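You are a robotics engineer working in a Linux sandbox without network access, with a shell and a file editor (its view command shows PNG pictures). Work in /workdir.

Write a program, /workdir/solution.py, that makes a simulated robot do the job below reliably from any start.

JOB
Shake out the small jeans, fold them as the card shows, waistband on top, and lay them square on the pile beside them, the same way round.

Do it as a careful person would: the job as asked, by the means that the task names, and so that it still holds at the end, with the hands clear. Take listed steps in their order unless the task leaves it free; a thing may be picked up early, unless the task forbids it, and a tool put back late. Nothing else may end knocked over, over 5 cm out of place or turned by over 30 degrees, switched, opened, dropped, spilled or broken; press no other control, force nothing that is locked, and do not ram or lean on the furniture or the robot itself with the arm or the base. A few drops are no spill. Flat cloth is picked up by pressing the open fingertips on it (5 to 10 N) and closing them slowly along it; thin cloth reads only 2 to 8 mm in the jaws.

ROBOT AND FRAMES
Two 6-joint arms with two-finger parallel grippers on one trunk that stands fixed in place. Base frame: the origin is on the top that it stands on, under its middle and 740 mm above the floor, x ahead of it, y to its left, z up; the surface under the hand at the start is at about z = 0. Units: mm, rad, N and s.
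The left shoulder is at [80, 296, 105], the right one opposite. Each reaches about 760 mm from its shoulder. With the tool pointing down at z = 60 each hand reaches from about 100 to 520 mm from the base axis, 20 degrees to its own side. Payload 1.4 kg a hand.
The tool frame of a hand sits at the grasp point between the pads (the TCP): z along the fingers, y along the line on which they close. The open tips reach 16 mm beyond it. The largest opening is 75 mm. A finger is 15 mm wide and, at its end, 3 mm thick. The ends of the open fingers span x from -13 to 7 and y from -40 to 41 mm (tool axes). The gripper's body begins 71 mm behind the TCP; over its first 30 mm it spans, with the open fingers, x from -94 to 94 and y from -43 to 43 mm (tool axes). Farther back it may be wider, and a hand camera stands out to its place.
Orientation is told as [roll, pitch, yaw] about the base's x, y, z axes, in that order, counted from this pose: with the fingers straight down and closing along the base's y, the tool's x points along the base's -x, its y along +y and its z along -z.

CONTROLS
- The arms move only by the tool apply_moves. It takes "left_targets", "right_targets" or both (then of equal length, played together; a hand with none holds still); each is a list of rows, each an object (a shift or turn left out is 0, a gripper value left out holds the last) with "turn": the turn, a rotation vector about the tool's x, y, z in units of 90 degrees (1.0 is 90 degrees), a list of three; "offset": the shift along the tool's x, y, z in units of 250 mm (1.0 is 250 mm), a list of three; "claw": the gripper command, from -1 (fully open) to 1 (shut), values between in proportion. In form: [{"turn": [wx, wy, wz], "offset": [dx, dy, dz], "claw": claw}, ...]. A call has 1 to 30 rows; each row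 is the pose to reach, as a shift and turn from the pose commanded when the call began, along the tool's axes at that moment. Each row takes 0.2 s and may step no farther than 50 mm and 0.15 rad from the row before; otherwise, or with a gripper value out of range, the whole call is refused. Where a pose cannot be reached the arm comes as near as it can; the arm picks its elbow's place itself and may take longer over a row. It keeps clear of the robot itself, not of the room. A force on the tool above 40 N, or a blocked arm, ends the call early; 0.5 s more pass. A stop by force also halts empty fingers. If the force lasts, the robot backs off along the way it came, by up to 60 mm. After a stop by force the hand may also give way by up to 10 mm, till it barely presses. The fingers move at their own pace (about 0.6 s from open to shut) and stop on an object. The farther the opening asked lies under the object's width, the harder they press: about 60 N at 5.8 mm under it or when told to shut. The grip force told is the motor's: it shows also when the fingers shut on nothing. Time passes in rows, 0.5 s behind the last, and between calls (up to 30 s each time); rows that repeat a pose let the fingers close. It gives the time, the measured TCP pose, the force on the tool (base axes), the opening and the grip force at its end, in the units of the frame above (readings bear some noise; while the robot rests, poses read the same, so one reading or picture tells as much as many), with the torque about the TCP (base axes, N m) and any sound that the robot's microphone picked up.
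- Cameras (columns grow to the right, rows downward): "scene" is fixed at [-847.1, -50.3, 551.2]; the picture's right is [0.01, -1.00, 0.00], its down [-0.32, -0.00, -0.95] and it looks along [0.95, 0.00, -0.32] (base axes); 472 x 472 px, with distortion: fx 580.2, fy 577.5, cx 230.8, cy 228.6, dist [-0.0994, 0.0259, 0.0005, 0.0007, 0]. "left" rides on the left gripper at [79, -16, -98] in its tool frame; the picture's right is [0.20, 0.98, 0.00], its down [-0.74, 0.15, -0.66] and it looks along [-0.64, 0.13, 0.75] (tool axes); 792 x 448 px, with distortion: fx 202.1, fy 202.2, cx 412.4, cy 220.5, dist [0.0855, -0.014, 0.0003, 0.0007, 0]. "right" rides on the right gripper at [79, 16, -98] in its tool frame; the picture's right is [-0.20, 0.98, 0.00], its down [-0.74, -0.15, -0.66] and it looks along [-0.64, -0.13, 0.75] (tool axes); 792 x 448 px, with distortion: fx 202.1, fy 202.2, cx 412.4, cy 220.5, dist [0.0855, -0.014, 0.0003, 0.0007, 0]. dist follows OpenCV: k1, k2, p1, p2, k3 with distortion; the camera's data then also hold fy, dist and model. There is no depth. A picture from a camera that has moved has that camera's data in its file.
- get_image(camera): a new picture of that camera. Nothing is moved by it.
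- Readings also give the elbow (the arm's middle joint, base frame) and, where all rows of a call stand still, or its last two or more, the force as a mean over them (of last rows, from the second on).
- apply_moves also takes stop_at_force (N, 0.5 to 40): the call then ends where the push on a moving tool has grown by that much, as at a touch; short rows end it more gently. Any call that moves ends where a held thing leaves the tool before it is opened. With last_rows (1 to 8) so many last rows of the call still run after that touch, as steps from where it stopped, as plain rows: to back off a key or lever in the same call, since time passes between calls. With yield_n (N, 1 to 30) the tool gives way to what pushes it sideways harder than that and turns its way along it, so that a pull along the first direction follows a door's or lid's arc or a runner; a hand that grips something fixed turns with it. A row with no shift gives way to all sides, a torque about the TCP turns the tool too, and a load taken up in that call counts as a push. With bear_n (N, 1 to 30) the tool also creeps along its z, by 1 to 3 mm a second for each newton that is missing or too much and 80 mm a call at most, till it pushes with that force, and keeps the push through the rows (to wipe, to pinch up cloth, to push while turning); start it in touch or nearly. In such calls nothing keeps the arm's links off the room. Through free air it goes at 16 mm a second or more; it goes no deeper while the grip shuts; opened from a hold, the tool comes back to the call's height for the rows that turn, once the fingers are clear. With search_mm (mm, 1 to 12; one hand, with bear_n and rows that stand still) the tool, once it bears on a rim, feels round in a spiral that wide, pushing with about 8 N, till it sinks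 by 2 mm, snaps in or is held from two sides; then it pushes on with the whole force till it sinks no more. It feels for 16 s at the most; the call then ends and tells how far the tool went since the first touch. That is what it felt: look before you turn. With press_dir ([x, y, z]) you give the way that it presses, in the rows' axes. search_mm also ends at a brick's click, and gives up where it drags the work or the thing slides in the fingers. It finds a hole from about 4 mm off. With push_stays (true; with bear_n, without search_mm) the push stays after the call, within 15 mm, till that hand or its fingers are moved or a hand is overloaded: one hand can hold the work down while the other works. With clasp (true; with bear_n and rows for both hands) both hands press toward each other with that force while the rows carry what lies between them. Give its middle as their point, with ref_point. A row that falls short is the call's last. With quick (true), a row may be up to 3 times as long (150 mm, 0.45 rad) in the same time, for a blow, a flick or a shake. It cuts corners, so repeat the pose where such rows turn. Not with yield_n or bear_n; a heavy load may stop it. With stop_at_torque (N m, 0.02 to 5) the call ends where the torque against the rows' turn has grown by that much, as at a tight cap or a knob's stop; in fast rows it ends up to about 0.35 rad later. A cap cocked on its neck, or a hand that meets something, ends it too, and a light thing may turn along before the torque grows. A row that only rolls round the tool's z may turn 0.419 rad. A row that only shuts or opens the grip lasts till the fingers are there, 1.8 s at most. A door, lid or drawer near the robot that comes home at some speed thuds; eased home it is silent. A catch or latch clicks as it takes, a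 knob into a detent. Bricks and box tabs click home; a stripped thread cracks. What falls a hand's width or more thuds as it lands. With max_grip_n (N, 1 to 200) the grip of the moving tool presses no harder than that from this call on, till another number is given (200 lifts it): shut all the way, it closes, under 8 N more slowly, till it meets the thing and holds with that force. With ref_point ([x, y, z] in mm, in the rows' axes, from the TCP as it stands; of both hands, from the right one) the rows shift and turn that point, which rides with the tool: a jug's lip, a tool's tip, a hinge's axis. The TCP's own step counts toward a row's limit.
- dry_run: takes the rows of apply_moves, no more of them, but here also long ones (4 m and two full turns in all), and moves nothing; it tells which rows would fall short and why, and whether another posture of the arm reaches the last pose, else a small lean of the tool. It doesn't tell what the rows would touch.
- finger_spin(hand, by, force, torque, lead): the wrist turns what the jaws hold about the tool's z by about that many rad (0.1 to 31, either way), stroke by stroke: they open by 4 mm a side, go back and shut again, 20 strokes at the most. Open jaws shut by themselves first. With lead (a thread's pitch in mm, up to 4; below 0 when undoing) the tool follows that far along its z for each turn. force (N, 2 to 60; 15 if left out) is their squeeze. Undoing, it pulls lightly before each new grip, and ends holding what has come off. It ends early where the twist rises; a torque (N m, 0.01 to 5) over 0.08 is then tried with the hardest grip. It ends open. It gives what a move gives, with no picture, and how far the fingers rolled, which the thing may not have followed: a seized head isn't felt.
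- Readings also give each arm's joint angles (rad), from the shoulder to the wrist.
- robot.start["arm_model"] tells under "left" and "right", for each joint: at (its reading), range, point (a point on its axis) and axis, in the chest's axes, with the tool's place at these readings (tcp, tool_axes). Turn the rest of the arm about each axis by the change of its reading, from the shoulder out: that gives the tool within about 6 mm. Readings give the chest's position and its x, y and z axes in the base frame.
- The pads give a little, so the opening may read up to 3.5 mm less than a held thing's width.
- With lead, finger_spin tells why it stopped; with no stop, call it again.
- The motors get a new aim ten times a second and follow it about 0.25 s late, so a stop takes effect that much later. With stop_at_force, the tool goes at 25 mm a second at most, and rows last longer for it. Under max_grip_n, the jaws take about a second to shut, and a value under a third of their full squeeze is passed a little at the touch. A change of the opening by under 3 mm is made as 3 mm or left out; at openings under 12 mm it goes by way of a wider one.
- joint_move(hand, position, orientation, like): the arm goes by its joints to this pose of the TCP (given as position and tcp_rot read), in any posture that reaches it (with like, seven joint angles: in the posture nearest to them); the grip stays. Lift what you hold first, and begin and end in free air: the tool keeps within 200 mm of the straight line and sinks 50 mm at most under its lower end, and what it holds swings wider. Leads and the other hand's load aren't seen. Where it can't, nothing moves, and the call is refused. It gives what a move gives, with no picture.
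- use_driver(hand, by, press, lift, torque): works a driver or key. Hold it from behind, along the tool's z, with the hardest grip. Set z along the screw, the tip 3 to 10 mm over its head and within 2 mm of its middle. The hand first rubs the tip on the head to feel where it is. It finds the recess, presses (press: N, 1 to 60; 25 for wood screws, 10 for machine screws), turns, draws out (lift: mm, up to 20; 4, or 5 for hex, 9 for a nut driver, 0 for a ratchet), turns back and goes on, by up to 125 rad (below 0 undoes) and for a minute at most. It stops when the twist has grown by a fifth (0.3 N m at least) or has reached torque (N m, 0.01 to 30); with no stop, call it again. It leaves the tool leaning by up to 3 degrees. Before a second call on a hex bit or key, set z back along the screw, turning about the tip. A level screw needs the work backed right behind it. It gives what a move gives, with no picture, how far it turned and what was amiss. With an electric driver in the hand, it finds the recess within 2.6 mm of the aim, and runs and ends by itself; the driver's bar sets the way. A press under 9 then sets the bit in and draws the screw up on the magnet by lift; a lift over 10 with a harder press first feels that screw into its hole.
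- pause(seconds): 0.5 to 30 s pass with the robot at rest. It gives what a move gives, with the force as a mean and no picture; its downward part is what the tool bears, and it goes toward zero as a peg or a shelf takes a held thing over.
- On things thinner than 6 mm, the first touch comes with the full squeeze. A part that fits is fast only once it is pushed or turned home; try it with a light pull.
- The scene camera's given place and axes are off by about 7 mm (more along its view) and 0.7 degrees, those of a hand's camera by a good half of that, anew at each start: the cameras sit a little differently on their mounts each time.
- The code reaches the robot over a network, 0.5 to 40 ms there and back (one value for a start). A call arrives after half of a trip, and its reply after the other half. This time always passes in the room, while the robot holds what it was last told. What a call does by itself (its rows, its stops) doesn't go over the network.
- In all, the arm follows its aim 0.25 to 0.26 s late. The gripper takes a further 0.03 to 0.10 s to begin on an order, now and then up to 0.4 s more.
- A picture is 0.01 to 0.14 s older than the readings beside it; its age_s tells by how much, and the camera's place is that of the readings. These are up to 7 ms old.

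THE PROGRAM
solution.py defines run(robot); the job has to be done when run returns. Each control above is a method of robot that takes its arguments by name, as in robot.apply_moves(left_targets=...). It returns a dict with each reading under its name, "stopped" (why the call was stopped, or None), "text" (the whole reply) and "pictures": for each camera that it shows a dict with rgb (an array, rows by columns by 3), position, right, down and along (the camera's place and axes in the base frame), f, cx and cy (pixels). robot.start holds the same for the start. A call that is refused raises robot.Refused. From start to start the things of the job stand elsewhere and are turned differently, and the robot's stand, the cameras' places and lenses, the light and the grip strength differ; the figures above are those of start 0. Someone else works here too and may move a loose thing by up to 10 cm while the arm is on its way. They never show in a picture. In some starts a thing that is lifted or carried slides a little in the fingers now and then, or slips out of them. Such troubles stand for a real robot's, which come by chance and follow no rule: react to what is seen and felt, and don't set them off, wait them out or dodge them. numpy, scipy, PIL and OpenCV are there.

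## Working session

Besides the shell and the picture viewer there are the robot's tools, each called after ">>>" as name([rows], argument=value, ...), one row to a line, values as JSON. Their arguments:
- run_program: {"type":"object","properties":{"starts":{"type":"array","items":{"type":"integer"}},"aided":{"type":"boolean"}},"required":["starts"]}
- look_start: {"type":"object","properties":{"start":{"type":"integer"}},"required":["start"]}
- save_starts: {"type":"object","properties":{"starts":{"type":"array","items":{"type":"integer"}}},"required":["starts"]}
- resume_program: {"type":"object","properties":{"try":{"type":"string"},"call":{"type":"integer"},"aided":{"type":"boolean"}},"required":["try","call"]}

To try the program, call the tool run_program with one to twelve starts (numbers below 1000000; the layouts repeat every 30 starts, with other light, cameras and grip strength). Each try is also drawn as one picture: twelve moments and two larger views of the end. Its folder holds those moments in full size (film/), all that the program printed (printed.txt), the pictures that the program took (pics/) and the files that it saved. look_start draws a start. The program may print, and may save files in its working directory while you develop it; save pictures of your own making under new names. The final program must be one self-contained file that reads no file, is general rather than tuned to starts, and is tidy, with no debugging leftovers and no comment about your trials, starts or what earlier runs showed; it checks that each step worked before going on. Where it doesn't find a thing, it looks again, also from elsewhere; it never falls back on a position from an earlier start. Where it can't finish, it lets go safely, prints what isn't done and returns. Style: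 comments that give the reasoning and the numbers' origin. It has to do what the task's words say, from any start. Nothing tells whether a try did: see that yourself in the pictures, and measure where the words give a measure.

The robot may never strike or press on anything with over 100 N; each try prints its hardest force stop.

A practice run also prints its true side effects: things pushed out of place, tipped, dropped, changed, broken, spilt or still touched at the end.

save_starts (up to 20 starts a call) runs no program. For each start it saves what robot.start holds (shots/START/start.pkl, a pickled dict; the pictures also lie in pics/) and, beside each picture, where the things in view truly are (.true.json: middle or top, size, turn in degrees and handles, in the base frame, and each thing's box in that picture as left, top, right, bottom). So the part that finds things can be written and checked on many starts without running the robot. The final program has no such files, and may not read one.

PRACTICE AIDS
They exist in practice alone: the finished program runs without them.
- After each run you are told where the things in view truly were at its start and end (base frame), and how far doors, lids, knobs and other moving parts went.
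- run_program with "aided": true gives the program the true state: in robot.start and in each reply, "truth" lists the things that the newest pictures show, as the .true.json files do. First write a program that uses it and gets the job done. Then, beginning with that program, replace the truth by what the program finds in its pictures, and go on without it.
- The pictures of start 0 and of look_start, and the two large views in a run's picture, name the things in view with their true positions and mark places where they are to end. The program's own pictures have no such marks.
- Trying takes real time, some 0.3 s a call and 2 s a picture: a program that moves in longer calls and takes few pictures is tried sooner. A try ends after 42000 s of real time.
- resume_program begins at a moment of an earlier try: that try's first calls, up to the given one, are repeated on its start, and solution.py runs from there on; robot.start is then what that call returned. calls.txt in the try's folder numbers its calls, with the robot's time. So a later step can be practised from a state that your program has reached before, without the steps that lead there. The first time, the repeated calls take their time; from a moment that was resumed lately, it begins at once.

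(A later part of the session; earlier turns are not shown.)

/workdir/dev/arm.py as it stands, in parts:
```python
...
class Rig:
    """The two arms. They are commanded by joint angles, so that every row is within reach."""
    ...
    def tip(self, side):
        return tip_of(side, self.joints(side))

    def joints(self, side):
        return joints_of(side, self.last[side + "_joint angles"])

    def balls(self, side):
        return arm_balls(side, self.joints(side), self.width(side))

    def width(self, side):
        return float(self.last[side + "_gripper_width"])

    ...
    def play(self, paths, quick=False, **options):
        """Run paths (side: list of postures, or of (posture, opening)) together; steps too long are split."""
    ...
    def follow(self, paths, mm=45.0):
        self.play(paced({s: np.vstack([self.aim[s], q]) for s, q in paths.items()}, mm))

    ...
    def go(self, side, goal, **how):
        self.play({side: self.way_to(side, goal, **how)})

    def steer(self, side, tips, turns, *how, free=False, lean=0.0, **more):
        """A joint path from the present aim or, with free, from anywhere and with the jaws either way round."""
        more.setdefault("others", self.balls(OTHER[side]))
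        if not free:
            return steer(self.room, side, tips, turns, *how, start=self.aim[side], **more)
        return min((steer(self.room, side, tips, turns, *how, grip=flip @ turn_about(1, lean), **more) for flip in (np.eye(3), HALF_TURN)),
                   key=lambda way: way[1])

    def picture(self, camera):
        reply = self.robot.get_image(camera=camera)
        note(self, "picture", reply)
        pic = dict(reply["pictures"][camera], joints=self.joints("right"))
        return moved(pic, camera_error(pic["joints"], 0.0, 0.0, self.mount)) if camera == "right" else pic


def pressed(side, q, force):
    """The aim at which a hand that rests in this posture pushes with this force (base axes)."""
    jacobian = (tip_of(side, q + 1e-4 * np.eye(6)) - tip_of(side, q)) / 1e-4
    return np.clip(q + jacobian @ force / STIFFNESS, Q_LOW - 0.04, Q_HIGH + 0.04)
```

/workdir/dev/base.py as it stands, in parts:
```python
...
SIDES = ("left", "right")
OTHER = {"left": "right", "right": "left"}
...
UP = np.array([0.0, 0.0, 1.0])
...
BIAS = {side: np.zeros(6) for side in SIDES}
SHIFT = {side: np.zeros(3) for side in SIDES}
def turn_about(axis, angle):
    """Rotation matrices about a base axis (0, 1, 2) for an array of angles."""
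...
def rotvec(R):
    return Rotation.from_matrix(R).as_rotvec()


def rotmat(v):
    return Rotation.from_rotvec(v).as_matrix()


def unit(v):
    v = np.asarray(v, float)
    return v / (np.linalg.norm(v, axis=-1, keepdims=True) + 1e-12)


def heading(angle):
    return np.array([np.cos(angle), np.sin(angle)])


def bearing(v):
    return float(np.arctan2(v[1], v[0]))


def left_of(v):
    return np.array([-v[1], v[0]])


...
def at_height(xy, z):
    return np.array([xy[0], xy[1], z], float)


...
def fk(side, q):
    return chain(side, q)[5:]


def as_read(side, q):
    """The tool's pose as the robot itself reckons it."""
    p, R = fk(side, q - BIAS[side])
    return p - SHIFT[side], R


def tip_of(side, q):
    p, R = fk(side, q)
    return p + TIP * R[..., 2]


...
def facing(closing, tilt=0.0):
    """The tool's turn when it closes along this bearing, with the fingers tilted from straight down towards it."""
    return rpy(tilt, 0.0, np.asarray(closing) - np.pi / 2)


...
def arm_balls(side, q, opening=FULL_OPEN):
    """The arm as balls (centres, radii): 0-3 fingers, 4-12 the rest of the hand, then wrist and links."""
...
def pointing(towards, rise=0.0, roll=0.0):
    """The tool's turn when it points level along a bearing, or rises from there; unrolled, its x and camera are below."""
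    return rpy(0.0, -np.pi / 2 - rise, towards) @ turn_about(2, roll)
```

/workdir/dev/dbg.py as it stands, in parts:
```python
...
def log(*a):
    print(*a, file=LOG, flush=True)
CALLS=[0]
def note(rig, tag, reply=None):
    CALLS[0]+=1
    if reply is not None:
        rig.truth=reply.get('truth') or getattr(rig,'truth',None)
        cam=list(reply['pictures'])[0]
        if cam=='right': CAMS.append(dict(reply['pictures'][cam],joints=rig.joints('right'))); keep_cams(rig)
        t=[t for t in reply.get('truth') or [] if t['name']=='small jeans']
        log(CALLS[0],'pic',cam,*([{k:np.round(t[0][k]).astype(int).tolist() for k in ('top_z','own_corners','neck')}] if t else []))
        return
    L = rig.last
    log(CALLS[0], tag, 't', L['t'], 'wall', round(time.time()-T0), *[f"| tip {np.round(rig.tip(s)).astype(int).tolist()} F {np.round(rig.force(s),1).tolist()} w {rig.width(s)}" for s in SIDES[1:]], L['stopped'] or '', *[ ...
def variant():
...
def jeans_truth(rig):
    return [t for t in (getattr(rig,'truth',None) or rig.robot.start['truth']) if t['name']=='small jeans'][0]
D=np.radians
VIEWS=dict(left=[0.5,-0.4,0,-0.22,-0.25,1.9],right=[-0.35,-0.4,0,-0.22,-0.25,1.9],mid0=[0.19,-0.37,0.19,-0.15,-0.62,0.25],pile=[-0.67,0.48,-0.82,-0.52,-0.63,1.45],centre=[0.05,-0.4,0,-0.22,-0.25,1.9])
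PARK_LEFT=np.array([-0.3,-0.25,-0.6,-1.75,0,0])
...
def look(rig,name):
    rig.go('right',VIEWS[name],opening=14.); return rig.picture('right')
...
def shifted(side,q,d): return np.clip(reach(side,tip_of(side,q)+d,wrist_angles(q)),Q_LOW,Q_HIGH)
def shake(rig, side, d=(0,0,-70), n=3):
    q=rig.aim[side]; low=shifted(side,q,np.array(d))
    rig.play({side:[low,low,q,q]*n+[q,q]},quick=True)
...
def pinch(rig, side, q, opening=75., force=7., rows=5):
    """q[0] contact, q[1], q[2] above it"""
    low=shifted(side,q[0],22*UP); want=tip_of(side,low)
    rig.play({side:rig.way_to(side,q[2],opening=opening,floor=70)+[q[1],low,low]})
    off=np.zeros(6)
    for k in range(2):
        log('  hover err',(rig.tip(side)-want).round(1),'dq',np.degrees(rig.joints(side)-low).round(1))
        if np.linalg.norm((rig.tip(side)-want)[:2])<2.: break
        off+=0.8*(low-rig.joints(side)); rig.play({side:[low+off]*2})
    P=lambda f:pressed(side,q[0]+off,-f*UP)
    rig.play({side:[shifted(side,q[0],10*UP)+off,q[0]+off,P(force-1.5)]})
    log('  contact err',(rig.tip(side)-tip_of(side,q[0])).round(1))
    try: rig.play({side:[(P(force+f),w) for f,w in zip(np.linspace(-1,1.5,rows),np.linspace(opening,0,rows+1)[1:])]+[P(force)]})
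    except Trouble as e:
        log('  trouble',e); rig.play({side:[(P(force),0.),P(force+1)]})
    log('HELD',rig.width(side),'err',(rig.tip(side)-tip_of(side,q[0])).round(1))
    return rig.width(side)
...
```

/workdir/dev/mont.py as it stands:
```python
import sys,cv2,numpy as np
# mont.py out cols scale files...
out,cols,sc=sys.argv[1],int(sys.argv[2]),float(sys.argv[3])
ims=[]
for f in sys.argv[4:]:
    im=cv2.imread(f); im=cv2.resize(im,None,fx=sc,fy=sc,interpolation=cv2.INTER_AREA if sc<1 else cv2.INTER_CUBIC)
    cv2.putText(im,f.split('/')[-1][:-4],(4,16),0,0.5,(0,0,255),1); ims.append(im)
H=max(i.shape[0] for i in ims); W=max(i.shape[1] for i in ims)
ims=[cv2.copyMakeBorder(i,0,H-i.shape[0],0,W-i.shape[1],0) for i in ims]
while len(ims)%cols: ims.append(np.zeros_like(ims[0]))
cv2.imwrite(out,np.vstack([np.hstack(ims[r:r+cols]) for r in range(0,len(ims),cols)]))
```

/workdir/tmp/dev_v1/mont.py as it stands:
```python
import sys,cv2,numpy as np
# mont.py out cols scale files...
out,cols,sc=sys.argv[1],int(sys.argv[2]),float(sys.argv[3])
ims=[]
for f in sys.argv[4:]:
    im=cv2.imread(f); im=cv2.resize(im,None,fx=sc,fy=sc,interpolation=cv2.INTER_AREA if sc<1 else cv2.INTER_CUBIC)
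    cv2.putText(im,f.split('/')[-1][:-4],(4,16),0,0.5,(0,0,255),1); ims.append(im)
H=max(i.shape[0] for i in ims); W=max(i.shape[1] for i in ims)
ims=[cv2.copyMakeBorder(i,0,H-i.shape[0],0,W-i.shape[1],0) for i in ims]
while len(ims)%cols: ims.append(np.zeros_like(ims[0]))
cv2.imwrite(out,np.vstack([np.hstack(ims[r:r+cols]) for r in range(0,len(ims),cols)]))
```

View /workdir/tmp/a.png

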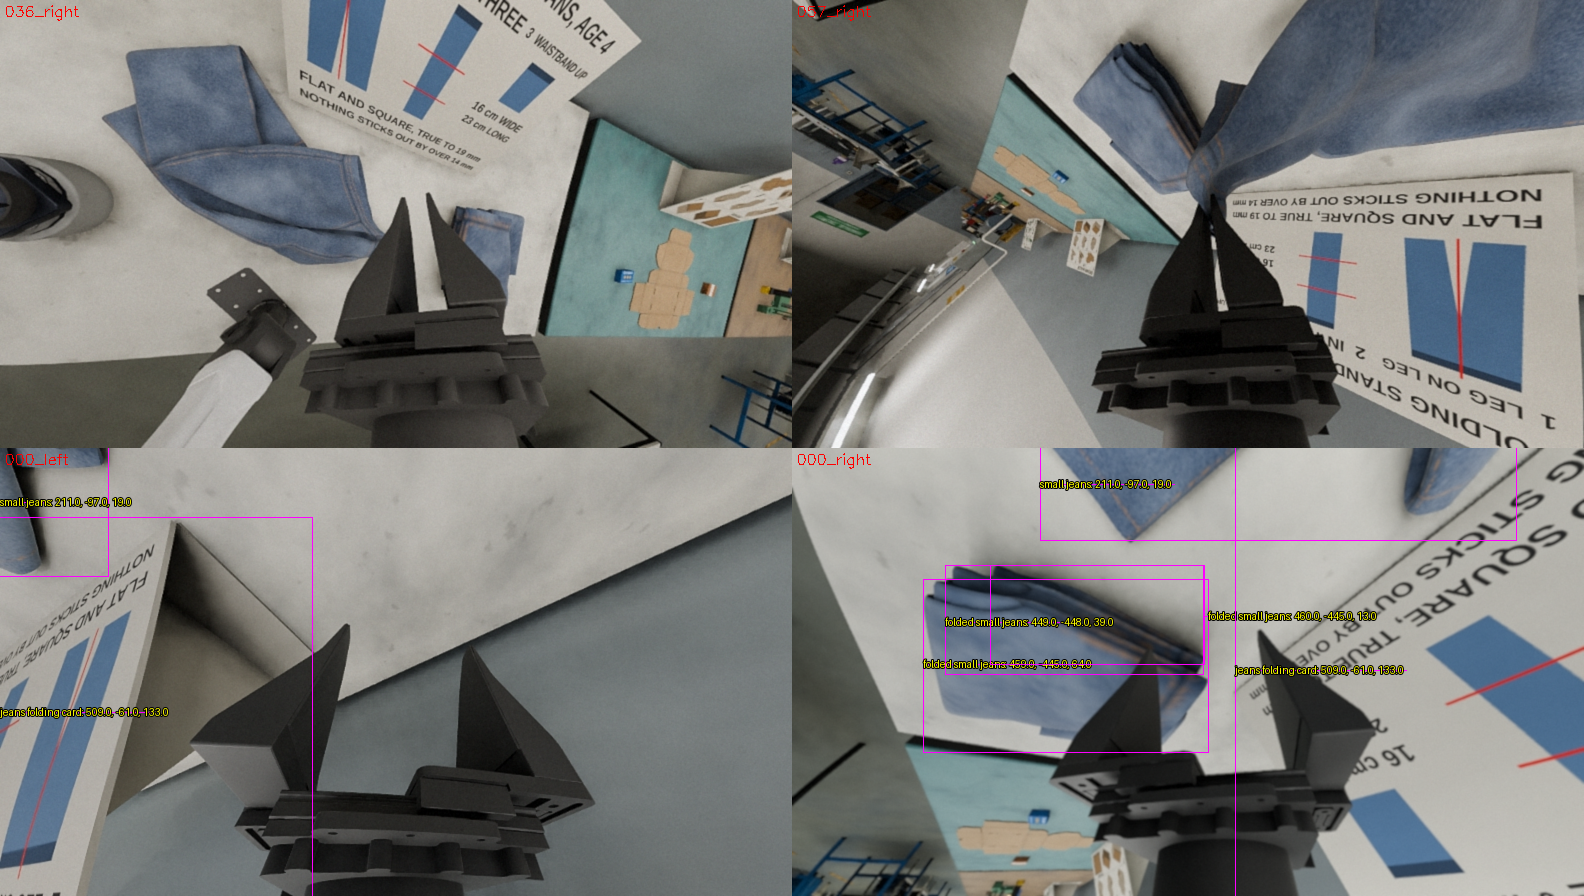

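```bash
cd /workdir/dev
python3 - <<'E'
s=open('dbg.py').read()
s=s.replace("for s in SIDES[1:]]","for s in SHOWN]").replace("CALLS=[0]","CALLS=[0]; SHOWN=['right']")
s=s.replace("""    try: rig.play({side:[(P(force+f),w) for f,w in zip(np.linspace(-1,1.5,rows),np.linspace(opening,0,rows+1)[1:])]+[P(force)]})""",
"""    J=lambda k:pressed(side,shifted(side,q[0],fk(side,q[0])[1][:,0]*0.7*(-1)**k)+off,-force*UP)
    try: rig.play({side:[(J(k),w) for k,w in enumerate(np.linspace(opening,0,rows+1)[1:])]+[P(force)]})""")
s+='''
def glide(rig, side, knots, step=45., grip=np.eye(3), start='aim', others=None, opening=12., tag=''):
    """knots: (tip, turn, weights, slack)"""
    pts=[np.r_[knots[0][0],np.broadcast_to(knots[0][2],3),knots[0][3]]]; turns=[knots[0][1]]; idx=[0]
    for a,b in zip(knots,knots[1:]):
        r=rotvec(a[1].T@b[1]); n=max(1,int(round(max(np.linalg.norm(np.subtract(b[0],a[0]))/step,np.linalg.norm(r)/.4))))
        pa,pb=pts[-1],np.r_[b[0],np.broadcast_to(b[2],3),b[3]]
        for k in np.arange(1,n+1)/n:
            p=pa+(pb-pa)*k; p[3:6]=pa[3:6]**(1-k)*pb[3:6]**k; pts.append(p); turns.append(a[1]@rotmat(r*k))
        idx.append(len(pts)-1)
    pts=np.array(pts); turns=np.array(turns)
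    if isinstance(start,str): start=rig.aim[side]
    q,c=steer(rig.room,side,pts[:,:3],turns,pts[:,3:6],pts[:,6],start,rig.balls(OTHER[side]) if others is None else others,opening,grip)
    R=fk(side,q)[1]@grip
    log(' plan',tag,side,round(c,1),'tip err',np.linalg.norm(tip_of(side,q)-pts[:,:3],axis=1)[idx].round().astype(int).tolist(),'axes err',[np.degrees(np.arccos(np.clip((R[i]*turns[i]).sum(0),-1,1))).round().astype(int).tolist() for i in idx])
    return q,idx
def snaps(rig,*cams):
    return [rig.picture(c) for c in cams or ('scene','left','right')]
def settle(rig,side,n=2,tol=2.5,tries=2):
    """trim the aim till the joints read what was asked"""
    want=rig.aim[side].copy()
    for k in range(tries):
        if np.linalg.norm(rig.tip(side)-tip_of(side,want))<tol: break
        rig.play({side:[rig.aim[side]+0.85*(want-rig.joints(side))]*n})
    return rig.aim[side]-want
'''
open('dbg.py','w').write(s)
E
cat > air.py <<'E'

HANG=np.array([210.,-50,640]); HAZ=D(90); RISE=D(20)
def ready_left(rig):
    t=HANG+at_height(heading(HAZ)*190,0)
    q,i=glide(rig,'left',[(t,pointing(HAZ+np.pi,RISE),5,3)],start=None,opening=75.)
    rig.go('left',q[0])
def ridge(rig,g,n):
    az=bearing(n); R0=facing(az-np.pi/2); out=az+np.pi; ax=(2,.1,.1)
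    mid=lambda k:g+(HANG[:2]-g)*k
    q,i=glide(rig,'right',[(at_height(g,5),R0,30,1),(at_height(g,45),R0,20,1),(at_height(g,90),pointing(out,D(-80)),(4,1,1),4),
        (at_height(mid(.2),280),pointing(out+.3,D(-40)),ax,10),(at_height(mid(.6),480),pointing(out+1.3,D(0)),ax,10),(HANG,pointing(HAZ,RISE),10,2)],start=None,tag='ridge')
    w=pinch(rig,'right',q,70.)
    rig.follow({'right':q}); shake(rig,'right',n=2); settle(rig,'right')
    return w
def take_corners(rig,deep=42.):
    snaps(rig)
    t=jeans_truth(rig); c=np.array(t['own_corners'][2:]); m=c.mean(0); r=rig.tip('right')
    d=unit(m-r); az=bearing(-d); log('corners',c.tolist(),'apart',np.linalg.norm(c[0]-c[1]).round(),'from R',(m-r).round())
    h=at_height(heading(az),0); g=m+deep*h; g[2]=min(m[2],r[2]+22)-24
    R=pointing(az,RISE)
    q,i=glide(rig,'left',[(g-(deep+35)*h,R,5,2),(g,R,10,1)],30,opening=75.,others=(rig.balls('right')[0][4:],rig.balls('right')[1][4:]),tag='corners')
    rig.follow({'left':q[:1]}); off=settle(rig,'left'); snaps(rig,'left')
    rig.follow({'left':q+off},25); snaps(rig,'left','right')
    rig.play({'left':[(rig.aim['left'],0.)]}); log('HELD left',rig.width('left')); snaps(rig)
    return az+np.pi,r
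def slide(rig,az,r,down=236.,deep=55.):
    h=at_height(heading(az),0); R=pointing(az,RISE); rig.play({'right':[(rig.aim['right'],30.)]})
    q,i=glide(rig,'right',[(r-30*UP,R,3,2),(r-80*UP+10*h,R,3,2),(r-170*UP+deep*h,R,5,2),(r-down*UP+deep*h,R,20,1)],others=(rig.balls('left')[0][4:],rig.balls('left')[1][4:]),tag='slide')
    rig.follow({'right':q[:i[1]+1]},35); rig.opening['right']=50.; snaps(rig,'scene','right')
    rig.follow({'right':q[i[1]:]},35); settle(rig,'right'); snaps(rig)
    rig.play({'right':[(rig.aim['right'],0.)]}); log('HELD right',rig.width('right')); snaps(rig,'right')
def drape(rig,az):
    h=at_height(heading(az),0); s=at_height(left_of(heading(az)),0); r=tip_of('right',rig.aim['right']); l=tip_of('left',rig.aim['left'])
    rad=(l-r)[2]; along=(l-r)@h; lift=480-r[2]; A=np.linspace(0,1,5)
    qr,_=glide(rig,'right',[(r+lift*a*UP,pointing(az,RISE),5,2) for a in A],500,tag='rise')
    K=[(r+lift*a*UP+along*h+(rad-35*a)*(np.cos(a*D(85))*UP+np.sin(a*D(85))*s),rotmat(-h*a*D(85))@pointing(az+np.pi,RISE),(1,1,1),4) for a in A]
    K+=[(K[-1][0]+70*h,K[-1][1],.5,6)]
    ql,_=glide(rig,'left',K,500,others=arm_balls('right',qr[2],10.),tag='drape')
    rig.follow({'right':qr,'left':ql[:5]},40); snaps(rig)
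    rig.play({'left':[(rig.aim['left'],50.)]+[ql[-1]]}); snaps(rig)
def lay(rig,w=0.,hem=-15.):
    m,v=rig.room.pile[:2]; u=-left_of(v); az=bearing(u); T=lambda t,z,s=0:at_height(m+v*t+u*(w+s),z); C=lambda roll,dip=0:pointing(az,D(-dip),D(roll))
    r=tip_of('right',rig.aim['right']); arc=lambda a:(T(105-205*np.sin(D(a)),88+205*np.cos(D(a))),C(a,20*a/85),(10,5,5),1.5)
    K=[(r+10*UP,fk('right',rig.aim['right'])[1]@turn_about(1,RISE),(4,.2,.2),5),(np.array([330,-290,500.]),pointing(D(15)),(4,.1,.1),20),(T(hem-10,465),C(0),(10,5,5),2),(T(hem+5,420),C(0),(10,5,5),2),
       (T(115,300),C(0),(10,5,5),2),arc(25),arc(55),arc(86)]
    K+=[(K[-1][0]-at_height(u*105,-25),K[-1][1],(5,2,2),2),(K[-1][0]-at_height(u*125,-110),K[-1][1],.3,5)]
    q,i=glide(rig,'right',K,grip=turn_about(1,RISE),tag='lay')
    rig.follow({'right':q[:i[2]+1]},40); off=settle(rig,'right'); snaps(rig,'scene','right')
    rig.follow({'right':q[i[2]:i[4]+1]+off},25); snaps(rig,'scene','right')
    fade=np.linspace(1,.4,i[7]-i[4]+1)[:,None]
    rig.follow({'right':q[i[4]:i[7]+1]+off*fade},25); snaps(rig,'scene','right'); log('end err',(rig.tip('right')-tip_of('right',q[i[7]])).round(1))
    rig.play({'right':[(rig.aim['right'],20.)]}); rig.follow({'right':q[i[7]:]+off*.3},25)
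def air(rig,g,n):
    SHOWN[:]=SIDES
    ready_left(rig); ridge(rig,g,n)
    az,r=take_corners(rig); slide(rig,az,r); drape(rig,az); lay(rig); look(rig,'pile'); snaps(rig,'scene')
E
cat > r1.py <<'E'

@guarded
def run(robot):
    if 'left_position' not in robot.start: log(list(robot.start))
    rig=Rig(robot)
    BIAS['right']=np.array([0,1.39003747e-03,-1.88148188e-03,-2.27665118e-02,-5.80600289e-02,5.78500531e-02]); SHIFT['right']=np.array([-5.869,-12.241,2.189]); rig.mount=np.array([3.997,.152,-2.95,3.446e-03,1.325e-03,8.68e-04])
    if 'fake' not in os.getcwd():
        for s,q in (('left',PARK_LEFT),('right',np.array(VIEWS['centre'],float))): rig.aim[s]=q; rig.sent[s]=as_read(s,q)
    rig.opening['right']=14.
    a=heading(D(-49)); rig.room.card=(np.array([532.,-91])-96.5*left_of(a),a); rig.room.pile=(np.array([494.,-481]),heading(D(45)),123,98,77)
    c1,c2=np.array([278.,-334]),np.array([360.,-139]); n=left_of(unit(c2-c1))
    air(rig,(c1+c2)/2+n*24,n)
E
./mk.sh base.py plan.py arm.py vis.py see.py cal.py dbg.py air.py r1.py; cd ..; O=a S=2 B=200,420,-380,-80 Z=8 python3 dev/grid.py 012 "5" 112; time python3 dev/fake.py 112; cut -c1-330 tmp/fake_start112/log.txt | grep -v pic
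```

```text
 plan  left 0.0 tip err [0] axes err [[2, 2, 3]]
1 move t 5.1 wall 0 | tip [210, 140, 640] F [-0.5, -0.5, -0.2] w 75.0 | tip [396, -296, 107] F [-0.6, 0.0, -0.7] w 75.0 
 plan ridge right 1.7 tip err [0, 0, 0, 0, 0, 0] axes err [[0, 0, 0], [1, 0, 1], [1, 4, 4], [3, 26, 27], [4, 9, 8], [2, 3, 3]]
2 move t 7.0 wall 1 | tip [210, 140, 640] F [-0.5, -0.5, -0.2] w 75.0 | tip [297, -227, 27] F [-0.6, 0.0, -0.7] w 70.0 
  hover err [ 0. -0.  0.] dq [-0.  0. -0.  0.  0. -0.]
3 move t 8.1 wall 1 | tip [210, 140, 640] F [-0.5, -0.5, -0.2] w 75.0 | tip [296, -230, -2] F [-0.6, 0.0, -0.7] w 70.0 
  contact err [-0.7 -2.8 -7.4]
4 move t 9.8 wall 1 | tip [210, 140, 640] F [-0.5, -0.5, -0.2] w 75.0 | tip [296, -231, -4] F [-0.6, 0.0, -0.7] w 8.0 
HELD 8.0 err [-0.9 -3.6 -9.4]
5 move t 14.3 wall 1 | tip [210, 140, 640] F [-0.5, -0.5, -0.2] w 75.0 | tip [210, -50, 640] F [-0.6, 0.0, -0.7] w 8.0 
6 move t 16.8 wall 1 | tip [210, 140, 640] F [-0.5, -0.5, -0.2] w 75.0 | tip [210, -50, 640] F [-0.6, 0.0, -0.7] w 8.0 
corners [[312.0, -142.0, 8.0], [219.0, -70.0, 2.0]] apart 118.0 from R [  56.  -56. -635.]
 plan corners left 194.4 tip err [1, 0] axes err [[102, 78, 127], [70, 88, 100]]
10 move t 22.3 wall 1 | tip [290, -131, -19] F [-0.5, -0.5, -0.2] w 75.0 | tip [210, -50, 640] F [-0.6, 0.0, -0.7] w 8.0 
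12 move t 24.4 wall 1 | tip [236, -76, -19] F [-0.5, -0.5, -0.2] w 75.0 | tip [210, -50, 640] F [-0.6, 0.0, -0.7] w 8.0 
15 move t 25.1 wall 1 | tip [236, -76, -19] F [-0.5, -0.5, -0.2] w 8.0 | tip [210, -50, 640] F [-0.6, 0.0, -0.7] w 8.0 
HELD left 8.0
19 move t 25.8 wall 1 | tip [236, -76, -19] F [-0.5, -0.5, -0.2] w 8.0 | tip [210, -50, 640] F [-0.6, 0.0, -0.7] w 30.0 
 plan slide right 71.5 tip err [0, 0, 0, 0] axes err [[36, 80, 78], [18, 59, 58], [4, 47, 47], [5, 49, 49]]
20 move t 28.7 wall 2 | tip [236, -76, -19] F [-0.5, -0.5, -0.2] w 8.0 | tip [217, -57, 560] F [-0.6, 0.0, -0.7] w 30.0 
23 move t 30.2 wall 2 | tip [236, -76, -19] F [-0.5, -0.5, -0.2] w 8.0 | tip [249, -89, 404] F [-0.6, 0.0, -0.7] w 50.0 
27 move t 30.9 wall 2 | tip [236, -76, -19] F [-0.5, -0.5, -0.2] w 8.0 | tip [249, -89, 404] F [-0.6, 0.0, -0.7] w 8.0 
HELD right 8.0
 plan rise right 33.7 tip err [0, 0, 0, 0, 0] axes err [[6, 49, 49], [5, 48, 49], [4, 48, 48], [5, 47, 48], [5, 47, 47]]
 plan drape left 177.5 tip err [1, 1, 25, 0, 17, 47] axes err [[53, 100, 107], [18, 134, 133], [11, 150, 152], [21, 162, 167], [31, 140, 143], [36, 130, 146]]
29 move t 36.0 wall 2 | tip [-96, -385, 433] F [-0.5, -0.5, -0.2] w 8.0 | tip [249, -89, 480] F [-0.6, 0.0, -0.7] w 8.0 
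33 move t 37.3 wall 2 | tip [-56, -412, 413] F [-0.5, -0.5, -0.2] w 50.0 | tip [249, -89, 480] F [-0.6, 0.0, -0.7] w 8.0 
 plan lay right 202.0 tip err [0, 54, 0, 0, 0, 0, 0, 0, 0, 0] axes err [[18, 19, 6], [80, 70, 64], [10, 16, 15], [10, 15, 13], [5, 9, 9], [8, 5, 8], [5, 5, 5], [4, 4, 3], [20, 39, 35], [40, 49, 35]]
37 move t 43.8 wall 4 | tip [-56, -412, 413] F [-0.5, -0.5, -0.2] w 50.0 | tip [400, -388, 480] F [-0.6, 0.0, -0.7] w 8.0 
38 move t 46.3 wall 4 | tip [-56, -412, 413] F [-0.5, -0.5, -0.2] w 50.0 | tip [476, -499, 465] F [-0.6, 0.0, -0.7] w 8.0 
41 move t 48.6 wall 4 | tip [-56, -412, 413] F [-0.5, -0.5, -0.2] w 50.0 | tip [575, -400, 300] F [-0.6, 0.0, -0.7] w 8.0 
44 move t 51.9 wall 4 | tip [-56, -412, 413] F [-0.5, -0.5, -0.2] w 50.0 | tip [424, -551, 102] F [-0.6, 0.0, -0.7] w 8.0 
end err [ 0. -0.  0.]
47 move t 52.6 wall 4 | tip [-56, -412, 413] F [-0.5, -0.5, -0.2] w 50.0 | tip [424, -551, 102] F [-0.6, 0.0, -0.7] w 20.0 
48 move t 55.1 wall 4 | tip [-56, -412, 413] F [-0.5, -0.5, -0.2] w 50.0 | tip [335, -463, 212] F [-0.6, 0.0, -0.7] w 20.0 
49 move t 58.4 wall 4 | tip [-56, -412, 413] F [-0.5, -0.5, -0.2] w 50.0 | tip [536, -503, 359] F [-0.6, 0.0, -0.7] w 14.0 
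real	0m4.535s
user	0m4.508s
sys	0m0.419s
```

View /workdir/tmp/a.png

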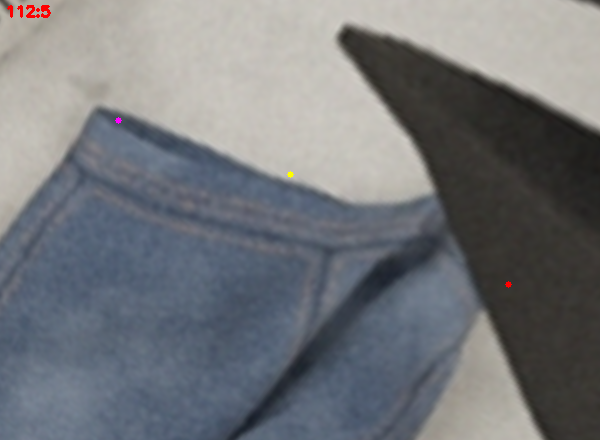

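```bash
cd /workdir/dev; python3 - <<'E'
s=open('air.py').read()
s=s.replace("    d=unit(m-r);","    if m[2]<400: m=r+at_height(heading(HAZ)*100,10)\n    d=unit(m-r);")
open('air.py','w').write(s)
s=open('r1.py').read()
s=s.replace("air(rig,(c1+c2)/2+n*24,n)","air(rig,np.array([301.,-231]),n)")
open('r1.py','w').write(s)
E
./mk.sh base.py plan.py arm.py vis.py see.py cal.py dbg.py air.py r1.py; cd ..; python3 dev/fake.py 112; cut -c1-330 tmp/fake_start112/log.txt | grep -v pic | sed 's/F \[[^]]*\]//g'
```

```text
 plan  left 0.0 tip err [0] axes err [[2, 2, 3]]
1 move t 5.1 wall 0 | tip [210, 140, 640]  w 75.0 | tip [396, -296, 107]  w 75.0 
 plan ridge right 1.7 tip err [0, 0, 0, 0, 0, 0] axes err [[0, 0, 0], [1, 0, 1], [1, 4, 4], [3, 26, 26], [4, 9, 8], [1, 3, 3]]
2 move t 7.0 wall 1 | tip [210, 140, 640]  w 75.0 | tip [301, -231, 27]  w 70.0 
  hover err [-0.  0.  0.] dq [-0. -0. -0.  0.  0. -0.]
3 move t 8.1 wall 1 | tip [210, 140, 640]  w 75.0 | tip [300, -234, -3]  w 70.0 
  contact err [-0.7 -2.8 -7.5]
4 move t 9.8 wall 1 | tip [210, 140, 640]  w 75.0 | tip [300, -235, -5]  w 8.0 
HELD 8.0 err [-0.9 -3.5 -9.6]
5 move t 14.3 wall 1 | tip [210, 140, 640]  w 75.0 | tip [210, -50, 640]  w 8.0 
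6 move t 16.8 wall 1 | tip [210, 140, 640]  w 75.0 | tip [210, -50, 640]  w 8.0 
corners [[312.0, -142.0, 8.0], [219.0, -70.0, 2.0]] apart 118.0 from R [  0. 100.  10.]
 plan corners left 3.2 tip err [0, 0] axes err [[2, 7, 7], [4, 4, 5]]
10 move t 17.7 wall 1 | tip [210, 85, 626]  w 75.0 | tip [210, -50, 640]  w 8.0 
12 move t 19.0 wall 1 | tip [210, 8, 626]  w 75.0 | tip [210, -50, 640]  w 8.0 
15 move t 19.7 wall 1 | tip [210, 8, 626]  w 8.0 | tip [210, -50, 640]  w 8.0 
HELD left 8.0
19 move t 20.4 wall 1 | tip [210, 8, 626]  w 8.0 | tip [210, -50, 640]  w 30.0 
 plan slide right 1.2 tip err [0, 0, 0, 0] axes err [[1, 3, 3], [1, 1, 2], [0, 1, 1], [2, 0, 2]]
20 move t 21.5 wall 2 | tip [210, 8, 626]  w 8.0 | tip [210, -40, 560]  w 30.0 
23 move t 23.0 wall 2 | tip [210, 8, 626]  w 8.0 | tip [210, 5, 404]  w 50.0 
27 move t 23.7 wall 2 | tip [210, 8, 626]  w 8.0 | tip [210, 5, 404]  w 8.0 
HELD right 8.0
 plan rise right 0.1 tip err [0, 0, 0, 0, 0] axes err [[2, 0, 2], [1, 0, 1], [0, 0, 0], [1, 0, 1], [2, 0, 2]]
 plan drape left 4.0 tip err [0, 0, 0, 0, 0, 1] axes err [[9, 7, 6], [10, 5, 11], [18, 7, 19], [27, 9, 26], [34, 19, 30], [24, 12, 26]]
29 move t 26.2 wall 2 | tip [24, 8, 496]  w 8.0 | tip [210, 5, 480]  w 8.0 
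33 move t 27.5 wall 2 | tip [24, 77, 496]  w 50.0 | tip [210, 5, 480]  w 8.0   reach left 3 -0.04
 plan lay right 4.9 tip err [0, 1, 0, 0, 0, 0, 0, 0, 0, 0] axes err [[0, 0, 0], [3, 0, 3], [2, 2, 2], [0, 0, 0], [3, 4, 5], [1, 1, 1], [1, 0, 1], [3, 5, 3], [2, 2, 1], [3, 12, 12]]
37 move t 31.6 wall 4 | tip [24, 77, 496]  w 50.0 | tip [476, -499, 465]  w 8.0 
40 move t 33.9 wall 4 | tip [24, 77, 496]  w 50.0 | tip [575, -400, 300]  w 8.0 
43 move t 37.0 wall 4 | tip [24, 77, 496]  w 50.0 | tip [424, -551, 102]  w 8.0 
end err [ 0.  0. -0.]
46 move t 37.7 wall 4 | tip [24, 77, 496]  w 50.0 | tip [424, -551, 102]  w 20.0 
47 move t 39.8 wall 4 | tip [24, 77, 496]  w 50.0 | tip [335, -463, 212]  w 20.0 
48 move t 42.3 wall 4 | tip [24, 77, 496]  w 50.0 | tip [536, -503, 359]  w 14.0 
```

>>> resume_program(try="012_start112", call=29, aided=true)

```text
start 112: the program ran to its end; ended at 127 s after 55 calls; force stops 0; side effects: kid jeans is still touched; picture: runs/013_start112/film.png
truly, at the start (base frame, mm): small jeans middle [228.0, -111.0, 19.0], its own corners (two of the hem, then the upper outer ends) [[234.0, -402.0, 10.0], [323.0, -138.0, 5.0], [312.0, -142.0, 8.0], [219.0, -70.0, 2.0]], the middle of its top edge [301.0, -47.0, 3.0], 39% lying open; folded small jeans middle [494.0, -481.0, 64.0], turned -45.0 degrees; folded small jeans middle [484.0, -484.0, 39.0], turned -44.0 degrees; jeans folding card middle [532.0, -91.0, 133.0], turned -49.0 degrees; folded small jeans middle [495.0, -481.0, 13.0], turned -46.0 degrees
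truly, at the end (base frame, mm): small jeans middle [477.0, -480.0, 257.0], its own corners (two of the hem, then the upper outer ends) [[329.0, -498.0, 47.0], [428.0, -352.0, 28.0], [473.0, -409.0, 281.0], [459.0, -502.0, 413.0]], the middle of its top edge [478.0, -448.0, 363.0], 21% lying open; folded small jeans middle [494.0, -481.0, 64.0], turned -45.0 degrees; folded small jeans middle [484.0, -484.0, 39.0], turned -44.0 degrees; folded small jeans middle [495.0, -481.0, 13.0], turned -46.0 degrees
```

```bash
cd /workdir; cut -c1-260 runs/013_start112/log.txt; ls runs/013_start112/pics/*.png | xargs -n1 basename | tr '\n' ' '
```

```text
 plan  left 0.0 tip err [0] axes err [[2, 2, 3]]
1 move t 73.4 wall 362 | tip [209, 141, 641] F [-0.3, 0.0, 0.6] w 74.9 | tip [323, -205, 320] F [-0.4, 0.7, -0.8] w 14.2 
 plan ridge right 1.7 tip err [0, 0, 0, 0, 0, 0] axes err [[0, 0, 0], [1, 0, 1], [1, 4, 4], [3, 26, 26], [4, 9, 8], [1, 3, 3]]
2 move t 78.1 wall 370 | tip [210, 141, 641] F [0.6, -0.4, 0.4] w 74.9 | tip [302, -230, 29] F [1.1, 0.3, -0.1] w 70.0 
  hover err [0.5 0.5 2.3] dq [ 0.3 -0.3 -0.3  0.4  0.3  0.2]
3 move t 79.3 wall 384 | tip [210, 140, 641] F [-0.2, 0.0, -0.7] w 74.9 | tip [301, -231, 4] F [1.3, 1.1, 5.4] w 70.0 
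  contact err [ 0.2  0.5 -0.5]
4 move t 81.0 wall 410 | tip [210, 141, 641] F [0.1, 0.3, 0.5] w 74.9 | tip [301, -232, 5] F [1.9, 0.6, 8.0] w 6.6 
HELD 6.6 err [-0.5 -0.8 -0.3]
5 move t 85.6 wall 472 | tip [210, 141, 641] F [0.5, -0.7, -0.4] w 74.9 | tip [218, -45, 627] F [0.2, 0.8, -2.7] w 6.3 
6 move t 88.1 wall 502 | tip [210, 141, 641] F [-0.2, -0.8, -0.1] w 74.9 | tip [213, -43, 627] F [-0.2, -1.7, -4.2] w 6.3 
7 move t 89.1 wall 513 | tip [210, 141, 641] F [0.7, 0.0, 0.5] w 74.9 | tip [213, -48, 635] F [-0.3, -0.5, -3.0] w 6.3 
8 move t 90.0 wall 522 | tip [210, 141, 641] F [0.4, -1.2, 0.7] w 74.9 | tip [211, -50, 640] F [0.1, 0.0, -2.1] w 6.3 
9 pic scene {'top_z': 671, 'own_corners': [[175, -25, 23], [272, -10, 43], [271, -87, 647], [245, 13, 626]], 'neck': [210, -53, 658]}
10 pic left {'top_z': 671, 'own_corners': [[174, -26, 23], [269, -11, 43], [271, -86, 647], [244, 14, 625]], 'neck': [210, -53, 658]}
11 pic right {'top_z': 671, 'own_corners': [[172, -27, 23], [267, -12, 43], [271, -86, 647], [244, 14, 625]], 'neck': [210, -53, 658]}
corners [[271.0, -86.0, 647.0], [244.0, 14.0, 625.0]] apart 106.0 from R [46. 14. -4.]
 plan corners left 28.7 tip err [0, 0] axes err [[20, 41, 45], [9, 33, 34]]
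12 move t 92.2 wall 549 | tip [291, -26, 610] F [1.7, 0.4, 0.9] w 74.9 | tip [211, -50, 640] F [-0.3, 1.1, -1.6] w 6.3 
13 pic left {'top_z': 671, 'own_corners': [[159, -43, 24], [261, -29, 42], [271, -88, 646], [253, -19, 616]], 'neck': [210, -53, 658]}
14 move t 93.7 wall 568 | tip [220, -48, 613] F [2.8, 0.3, 1.7] w 74.9 | tip [211, -50, 640] F [0.2, 1.4, -2.0] w 6.3 
15 pic left {'top_z': 671, 'own_corners': [[178, -70, 24], [254, -19, 42], [269, -89, 633], [192, -33, 609]], 'neck': [210, -53, 658]}
16 pic right {'top_z': 671, 'own_corners': [[185, -68, 24], [256, -18, 42], [269, -89, 633], [192, -33, 609]], 'neck': [210, -53, 658]}
17 move t 96.0 wall 602 | tip [212, -44, 614] F [3.1, 1.4, 1.9] w 9.6 | tip [211, -50, 640] F [0.5, -0.9, -2.3] w 6.3 
HELD left 9.6
18 pic scene {'top_z': 668, 'own_corners': [[181, -57, 28], [247, -3, 46], [250, -64, 605], [206, -48, 608]], 'neck': [211, -54, 658]}
19 pic left {'top_z': 668, 'own_corners': [[185, -59, 28], [251, -5, 46], [250, -64, 605], [206, -48, 608]], 'neck': [211, -54, 658]}
20 pic right {'top_z': 668, 'own_corners': [[190, -60, 28], [256, -6, 46], [250, -64, 605], [206, -48, 608]], 'neck': [211, -54, 658]}
21 move t 97.1 wall 624 | tip [213, -46, 609] F [0.5, -0.5, -0.2] w 9.2 | tip [206, -53, 647] F [0.1, -0.1, -0.3] w 30.4 
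 plan slide right 11.2 tip err [0, 0, 0, 0] axes err [[15, 40, 38], [6, 22, 21], [2, 3, 3], [3, 1, 3]]
22 move t 99.3 wall 662 | tip [220, -54, 587] F [0.0, 1.6, -0.8] w 9.2 | tip [216, -63, 594] F [1.5, 0.5, 5.2] w 30.4 
23 pic scene {'top_z': 632, 'own_corners': [[201, -42, 2], [263, 9, 22], [252, -72, 566], [213, -57, 580]], 'neck': [207, -62, 628]}
24 pic right {'top_z': 632, 'own_corners': [[199, -40, 2], [262, 10, 22], [252, -72, 566], [213, -57, 580]], 'neck': [207, -62, 628]}
25 move t 100.9 wall 691 | tip [220, -54, 591] F [0.5, 0.1, -0.3] w 9.2 | tip [262, -33, 408] F [-0.8, 1.4, 1.1] w 50.5 
26 move t 101.9 wall 703 | tip [220, -54, 592] F [0.8, 0.1, -0.4] w 9.2 | tip [264, -35, 405] F [0.8, 0.4, 0.2] w 50.5 
27 pic scene {'top_z': 637, 'own_corners': [[207, -21, 5], [261, 14, 26], [254, -73, 574], [214, -57, 584]], 'neck': [213, -65, 633]}
28 pic left {'top_z': 637, 'own_corners': [[207, -23, 5], [261, 14, 26], [254, -73, 574], [214, -57, 584]], 'neck': [213, -65, 633]}
29 pic right {'top_z': 637, 'own_corners': [[207, -26, 5], [260, 13, 26], [254, -73, 574], [214, -57, 584]], 'neck': [213, -65, 633]}
30 move t 103.2 wall 728 | tip [220, -54, 592] F [0.4, -0.5, 0.3] w 9.2 | tip [264, -35, 405] F [-0.2, 0.9, 0.8] w 32.0 
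HELD right 32.0
31 pic right {'top_z': 637, 'own_corners': [[220, -40, 6], [265, 1, 26], [254, -73, 574], [214, -57, 584]], 'neck': [213, -65, 633]}
 plan rise right 0.1 tip err [0, 0, 0, 0, 0] axes err [[2, 1, 3], [1, 1, 1], [0, 0, 0], [0, 0, 0], [1, 0, 1]]
 plan drape left 17.3 tip err [0, 0, 0, 0, 0, 0] axes err [[15, 33, 36], [6, 46, 46], [17, 61, 64], [35, 69, 80], [54, 69, 90], [57, 74, 99]]
32 move t 106.4 wall 788 | tip [172, 112, 491] F [1.3, -4.7, 1.6] w 8.9 | tip [262, -9, 448] F [-1.9, 4.1, -0.1] w 32.0 
33 pic scene {'top_z': 540, 'own_corners': [[219, -33, 50], [236, 26, 65], [196, 130, 504], [159, 109, 488]], 'neck': [133, 118, 529]}
34 pic left {'top_z': 540, 'own_corners': [[218, -35, 50], [236, 24, 64], [196, 131, 503], [159, 109, 488]], 'neck': [133, 118, 529]}
35 pic right {'top_z': 540, 'own_corners': [[218, -37, 50], [237, 22, 64], [196, 131, 503], [159, 109, 488]], 'neck': [133, 118, 529]}
36 move t 108.0 wall 816 | tip [234, 137, 494] F [0.2, 1.6, 0.3] w 49.8 | tip [266, -23, 456] F [0.0, -0.2, -0.4] w 32.0 
37 pic scene {'top_z': 513, 'own_corners': [[208, -45, 52], [226, 9, 67], [180, 33, 261], [131, 51, 392]], 'neck': [150, 83, 343]}
38 pic left {'top_z': 513, 'own_corners': [[208, -42, 52], [227, 10, 67], [183, 34, 261], [130, 49, 392]], 'neck': [149, 81, 343]}
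39 pic right {'top_z': 513, 'own_corners': [[210, -40, 52], [228, 12, 68], [181, 34, 261], [131, 44, 390]], 'neck': [142, 75, 342]}
 plan lay right 4.9 tip err [0, 0, 0, 0, 0, 0, 0, 0, 0, 0] axes err [[1, 3, 3], [2, 27, 27], [2, 1, 2], [0, 1, 1], [3, 4, 5], [1, 1, 1], [1, 0, 1], [3, 5, 3], [2, 2, 2], [3, 12, 12]]
40 move t 113.2 wall 887 | tip [235, 137, 493] F [-1.2, 0.4, -0.1] w 49.8 | tip [483, -498, 439] F [-1.9, 0.6, 0.1] w 31.7 
41 move t 114.1 wall 901 | tip [235, 137, 493] F [0.0, -1.2, -0.3] w 49.8 | tip [477, -501, 461] F [-0.9, 0.3, -0.2] w 31.7 
42 move t 115.0 wall 916 | tip [235, 137, 493] F [-0.1, -0.9, 0.7] w 49.8 | tip [476, -500, 466] F [-0.7, 0.4, -0.2] w 31.7 
43 pic scene {'top_z': 524, 'own_corners': [[380, -447, 67], [475, -432, 79], [477, -398, 273], [455, -356, 404]], 'neck': [486, -344, 357]}
44 pic right {'top_z': 524, 'own_corners': [[380, -447, 67], [475, -432, 79], [476, -398, 273], [454, -356, 404]], 'neck': [485, -344, 357]}
45 move t 117.5 wall 956 | tip [235, 137, 493] F [-0.4, 0.0, 0.3] w 49.8 | tip [574, -402, 304] F [-1.0, -0.9, -0.6] w 31.7 
46 pic scene {'top_z': 370, 'own_corners': [[387, -428, 1], [465, -409, 79], [561, -297, 119], [546, -260, 252]], 'neck': [575, -247, 204]}
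47 pic right {'top_z': 370, 'own_corners': [[387, -428, 1], [465, -409, 79], [559, -299, 118], [546, -260, 252]], 'neck': [575, -248, 203]}
48 move t 120.8 wall 1012 | tip [235, 137, 493] F [-0.3, 0.3, 0.4] w 49.8 | tip [426, -552, 110] F [0.3, 0.9, 1.4] w 31.4 
49 pic scene {'top_z': 198, 'own_corners': [[387, -427, 1], [465, -409, 79], [520, -384, 126], [409, -439, 172]], 'neck': [476, -428, 152]}
50 pic right {'top_z': 198, 'own_corners': [[387, -427, 1], [465, -409, 79], [520, -384, 126], [409, -439, 172]], 'neck': [476, -428, 152]}
end err [ 2.8 -0.8  7.8]
51 move t 121.6 wall 1028 | tip [235, 137, 493] F [0.0, 0.8, -0.2] w 49.8 | tip [426, -552, 110] F [-0.1, 0.1, -0.5] w 31.4 
52 move t 123.8 wall 1065 | tip [235, 137, 493] F [-0.7, -0.6, 1.2] w 49.8 | tip [335, -464, 203] F [0.4, -0.9, 0.2] w 31.4 
53 move t 126.5 wall 1114 | tip [235, 137, 493] F [-0.3, -0.1, -0.3] w 49.8 | tip [536, -505, 346] F [2.1, -1.6, 0.1] w 31.4 
54 pic right {'top_z': 425, 'own_corners': [[329, -497, 48], [426, -352, 30], [473, -409, 281], [460, -502, 414]], 'neck': [478, -447, 363]}
55 pic scene {'top_z': 425, 'own_corners': [[329, -498, 47], [428, -352, 28], [473, -409, 281], [459, -502, 413]], 'neck': [478, -448, 363]}
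038_right.png 049_scene.png 050_left.png 051_right.png 053_left.png 055_left.png 056_right.png 059_scene.png 060_left.png 061_right.png 064_scene.png 065_right.png 068_scene.png 069_left.png 070_right.png 072_right.png 074_scene.png 075_left.png 076_right.png 078_scene.png 079_left.png 080_right.png 085_scene.png 086_right.png 088_scene.png 089_right.png 091_scene.png 092_right.png 096_right.png 097_scene.png 
```

View /workdir/runs/013_start112/film.png

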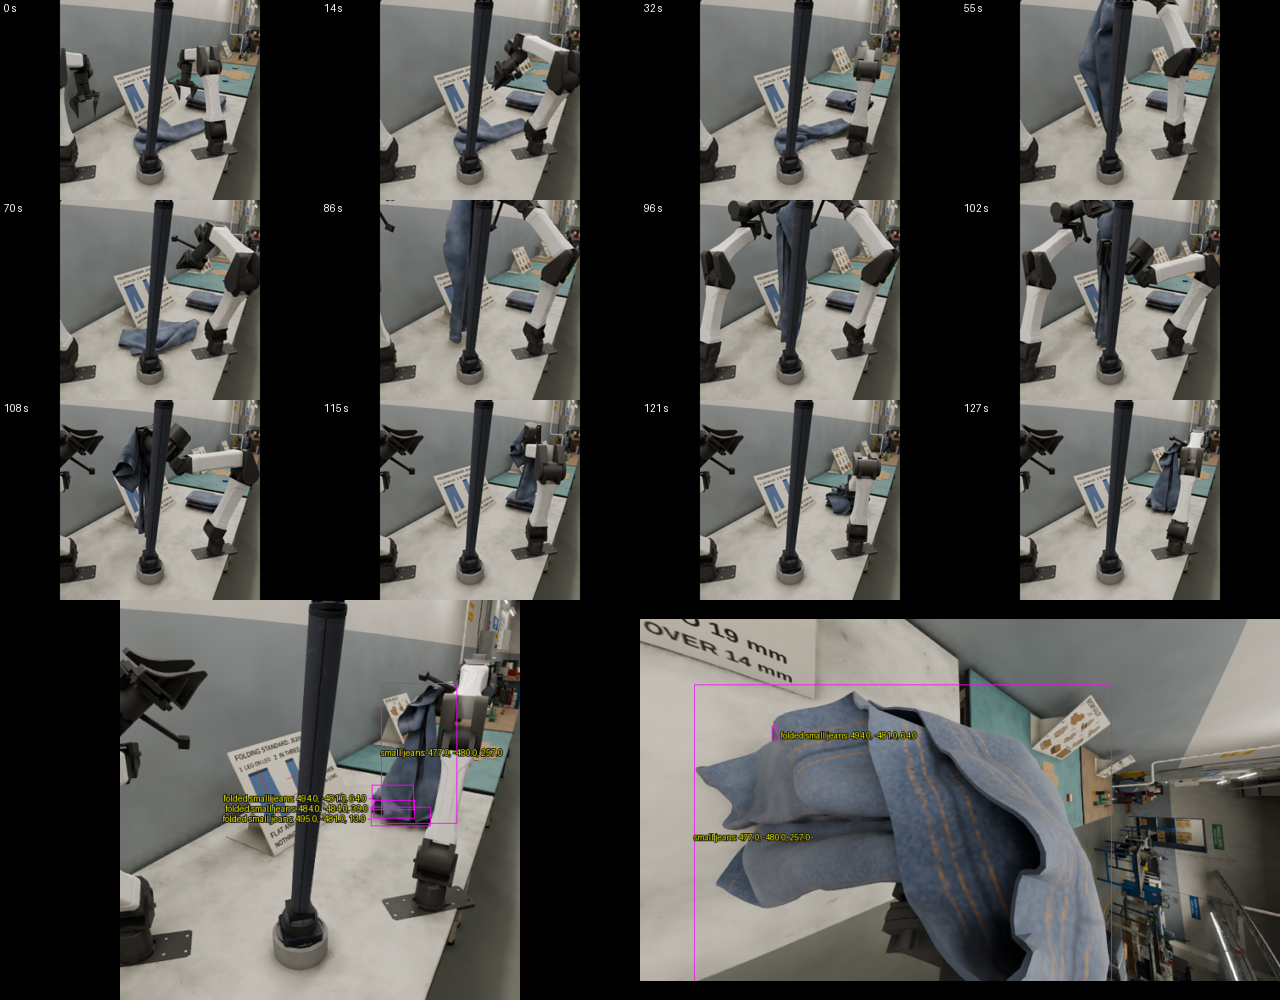

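```bash
cd /workdir; P=runs/013_start112/pics; python3 dev/mont.py tmp/a.png 2 1.2 $P/050_left.png $P/051_right.png $P/049_scene.png $P/053_left.png
```

```text
(no output)
```

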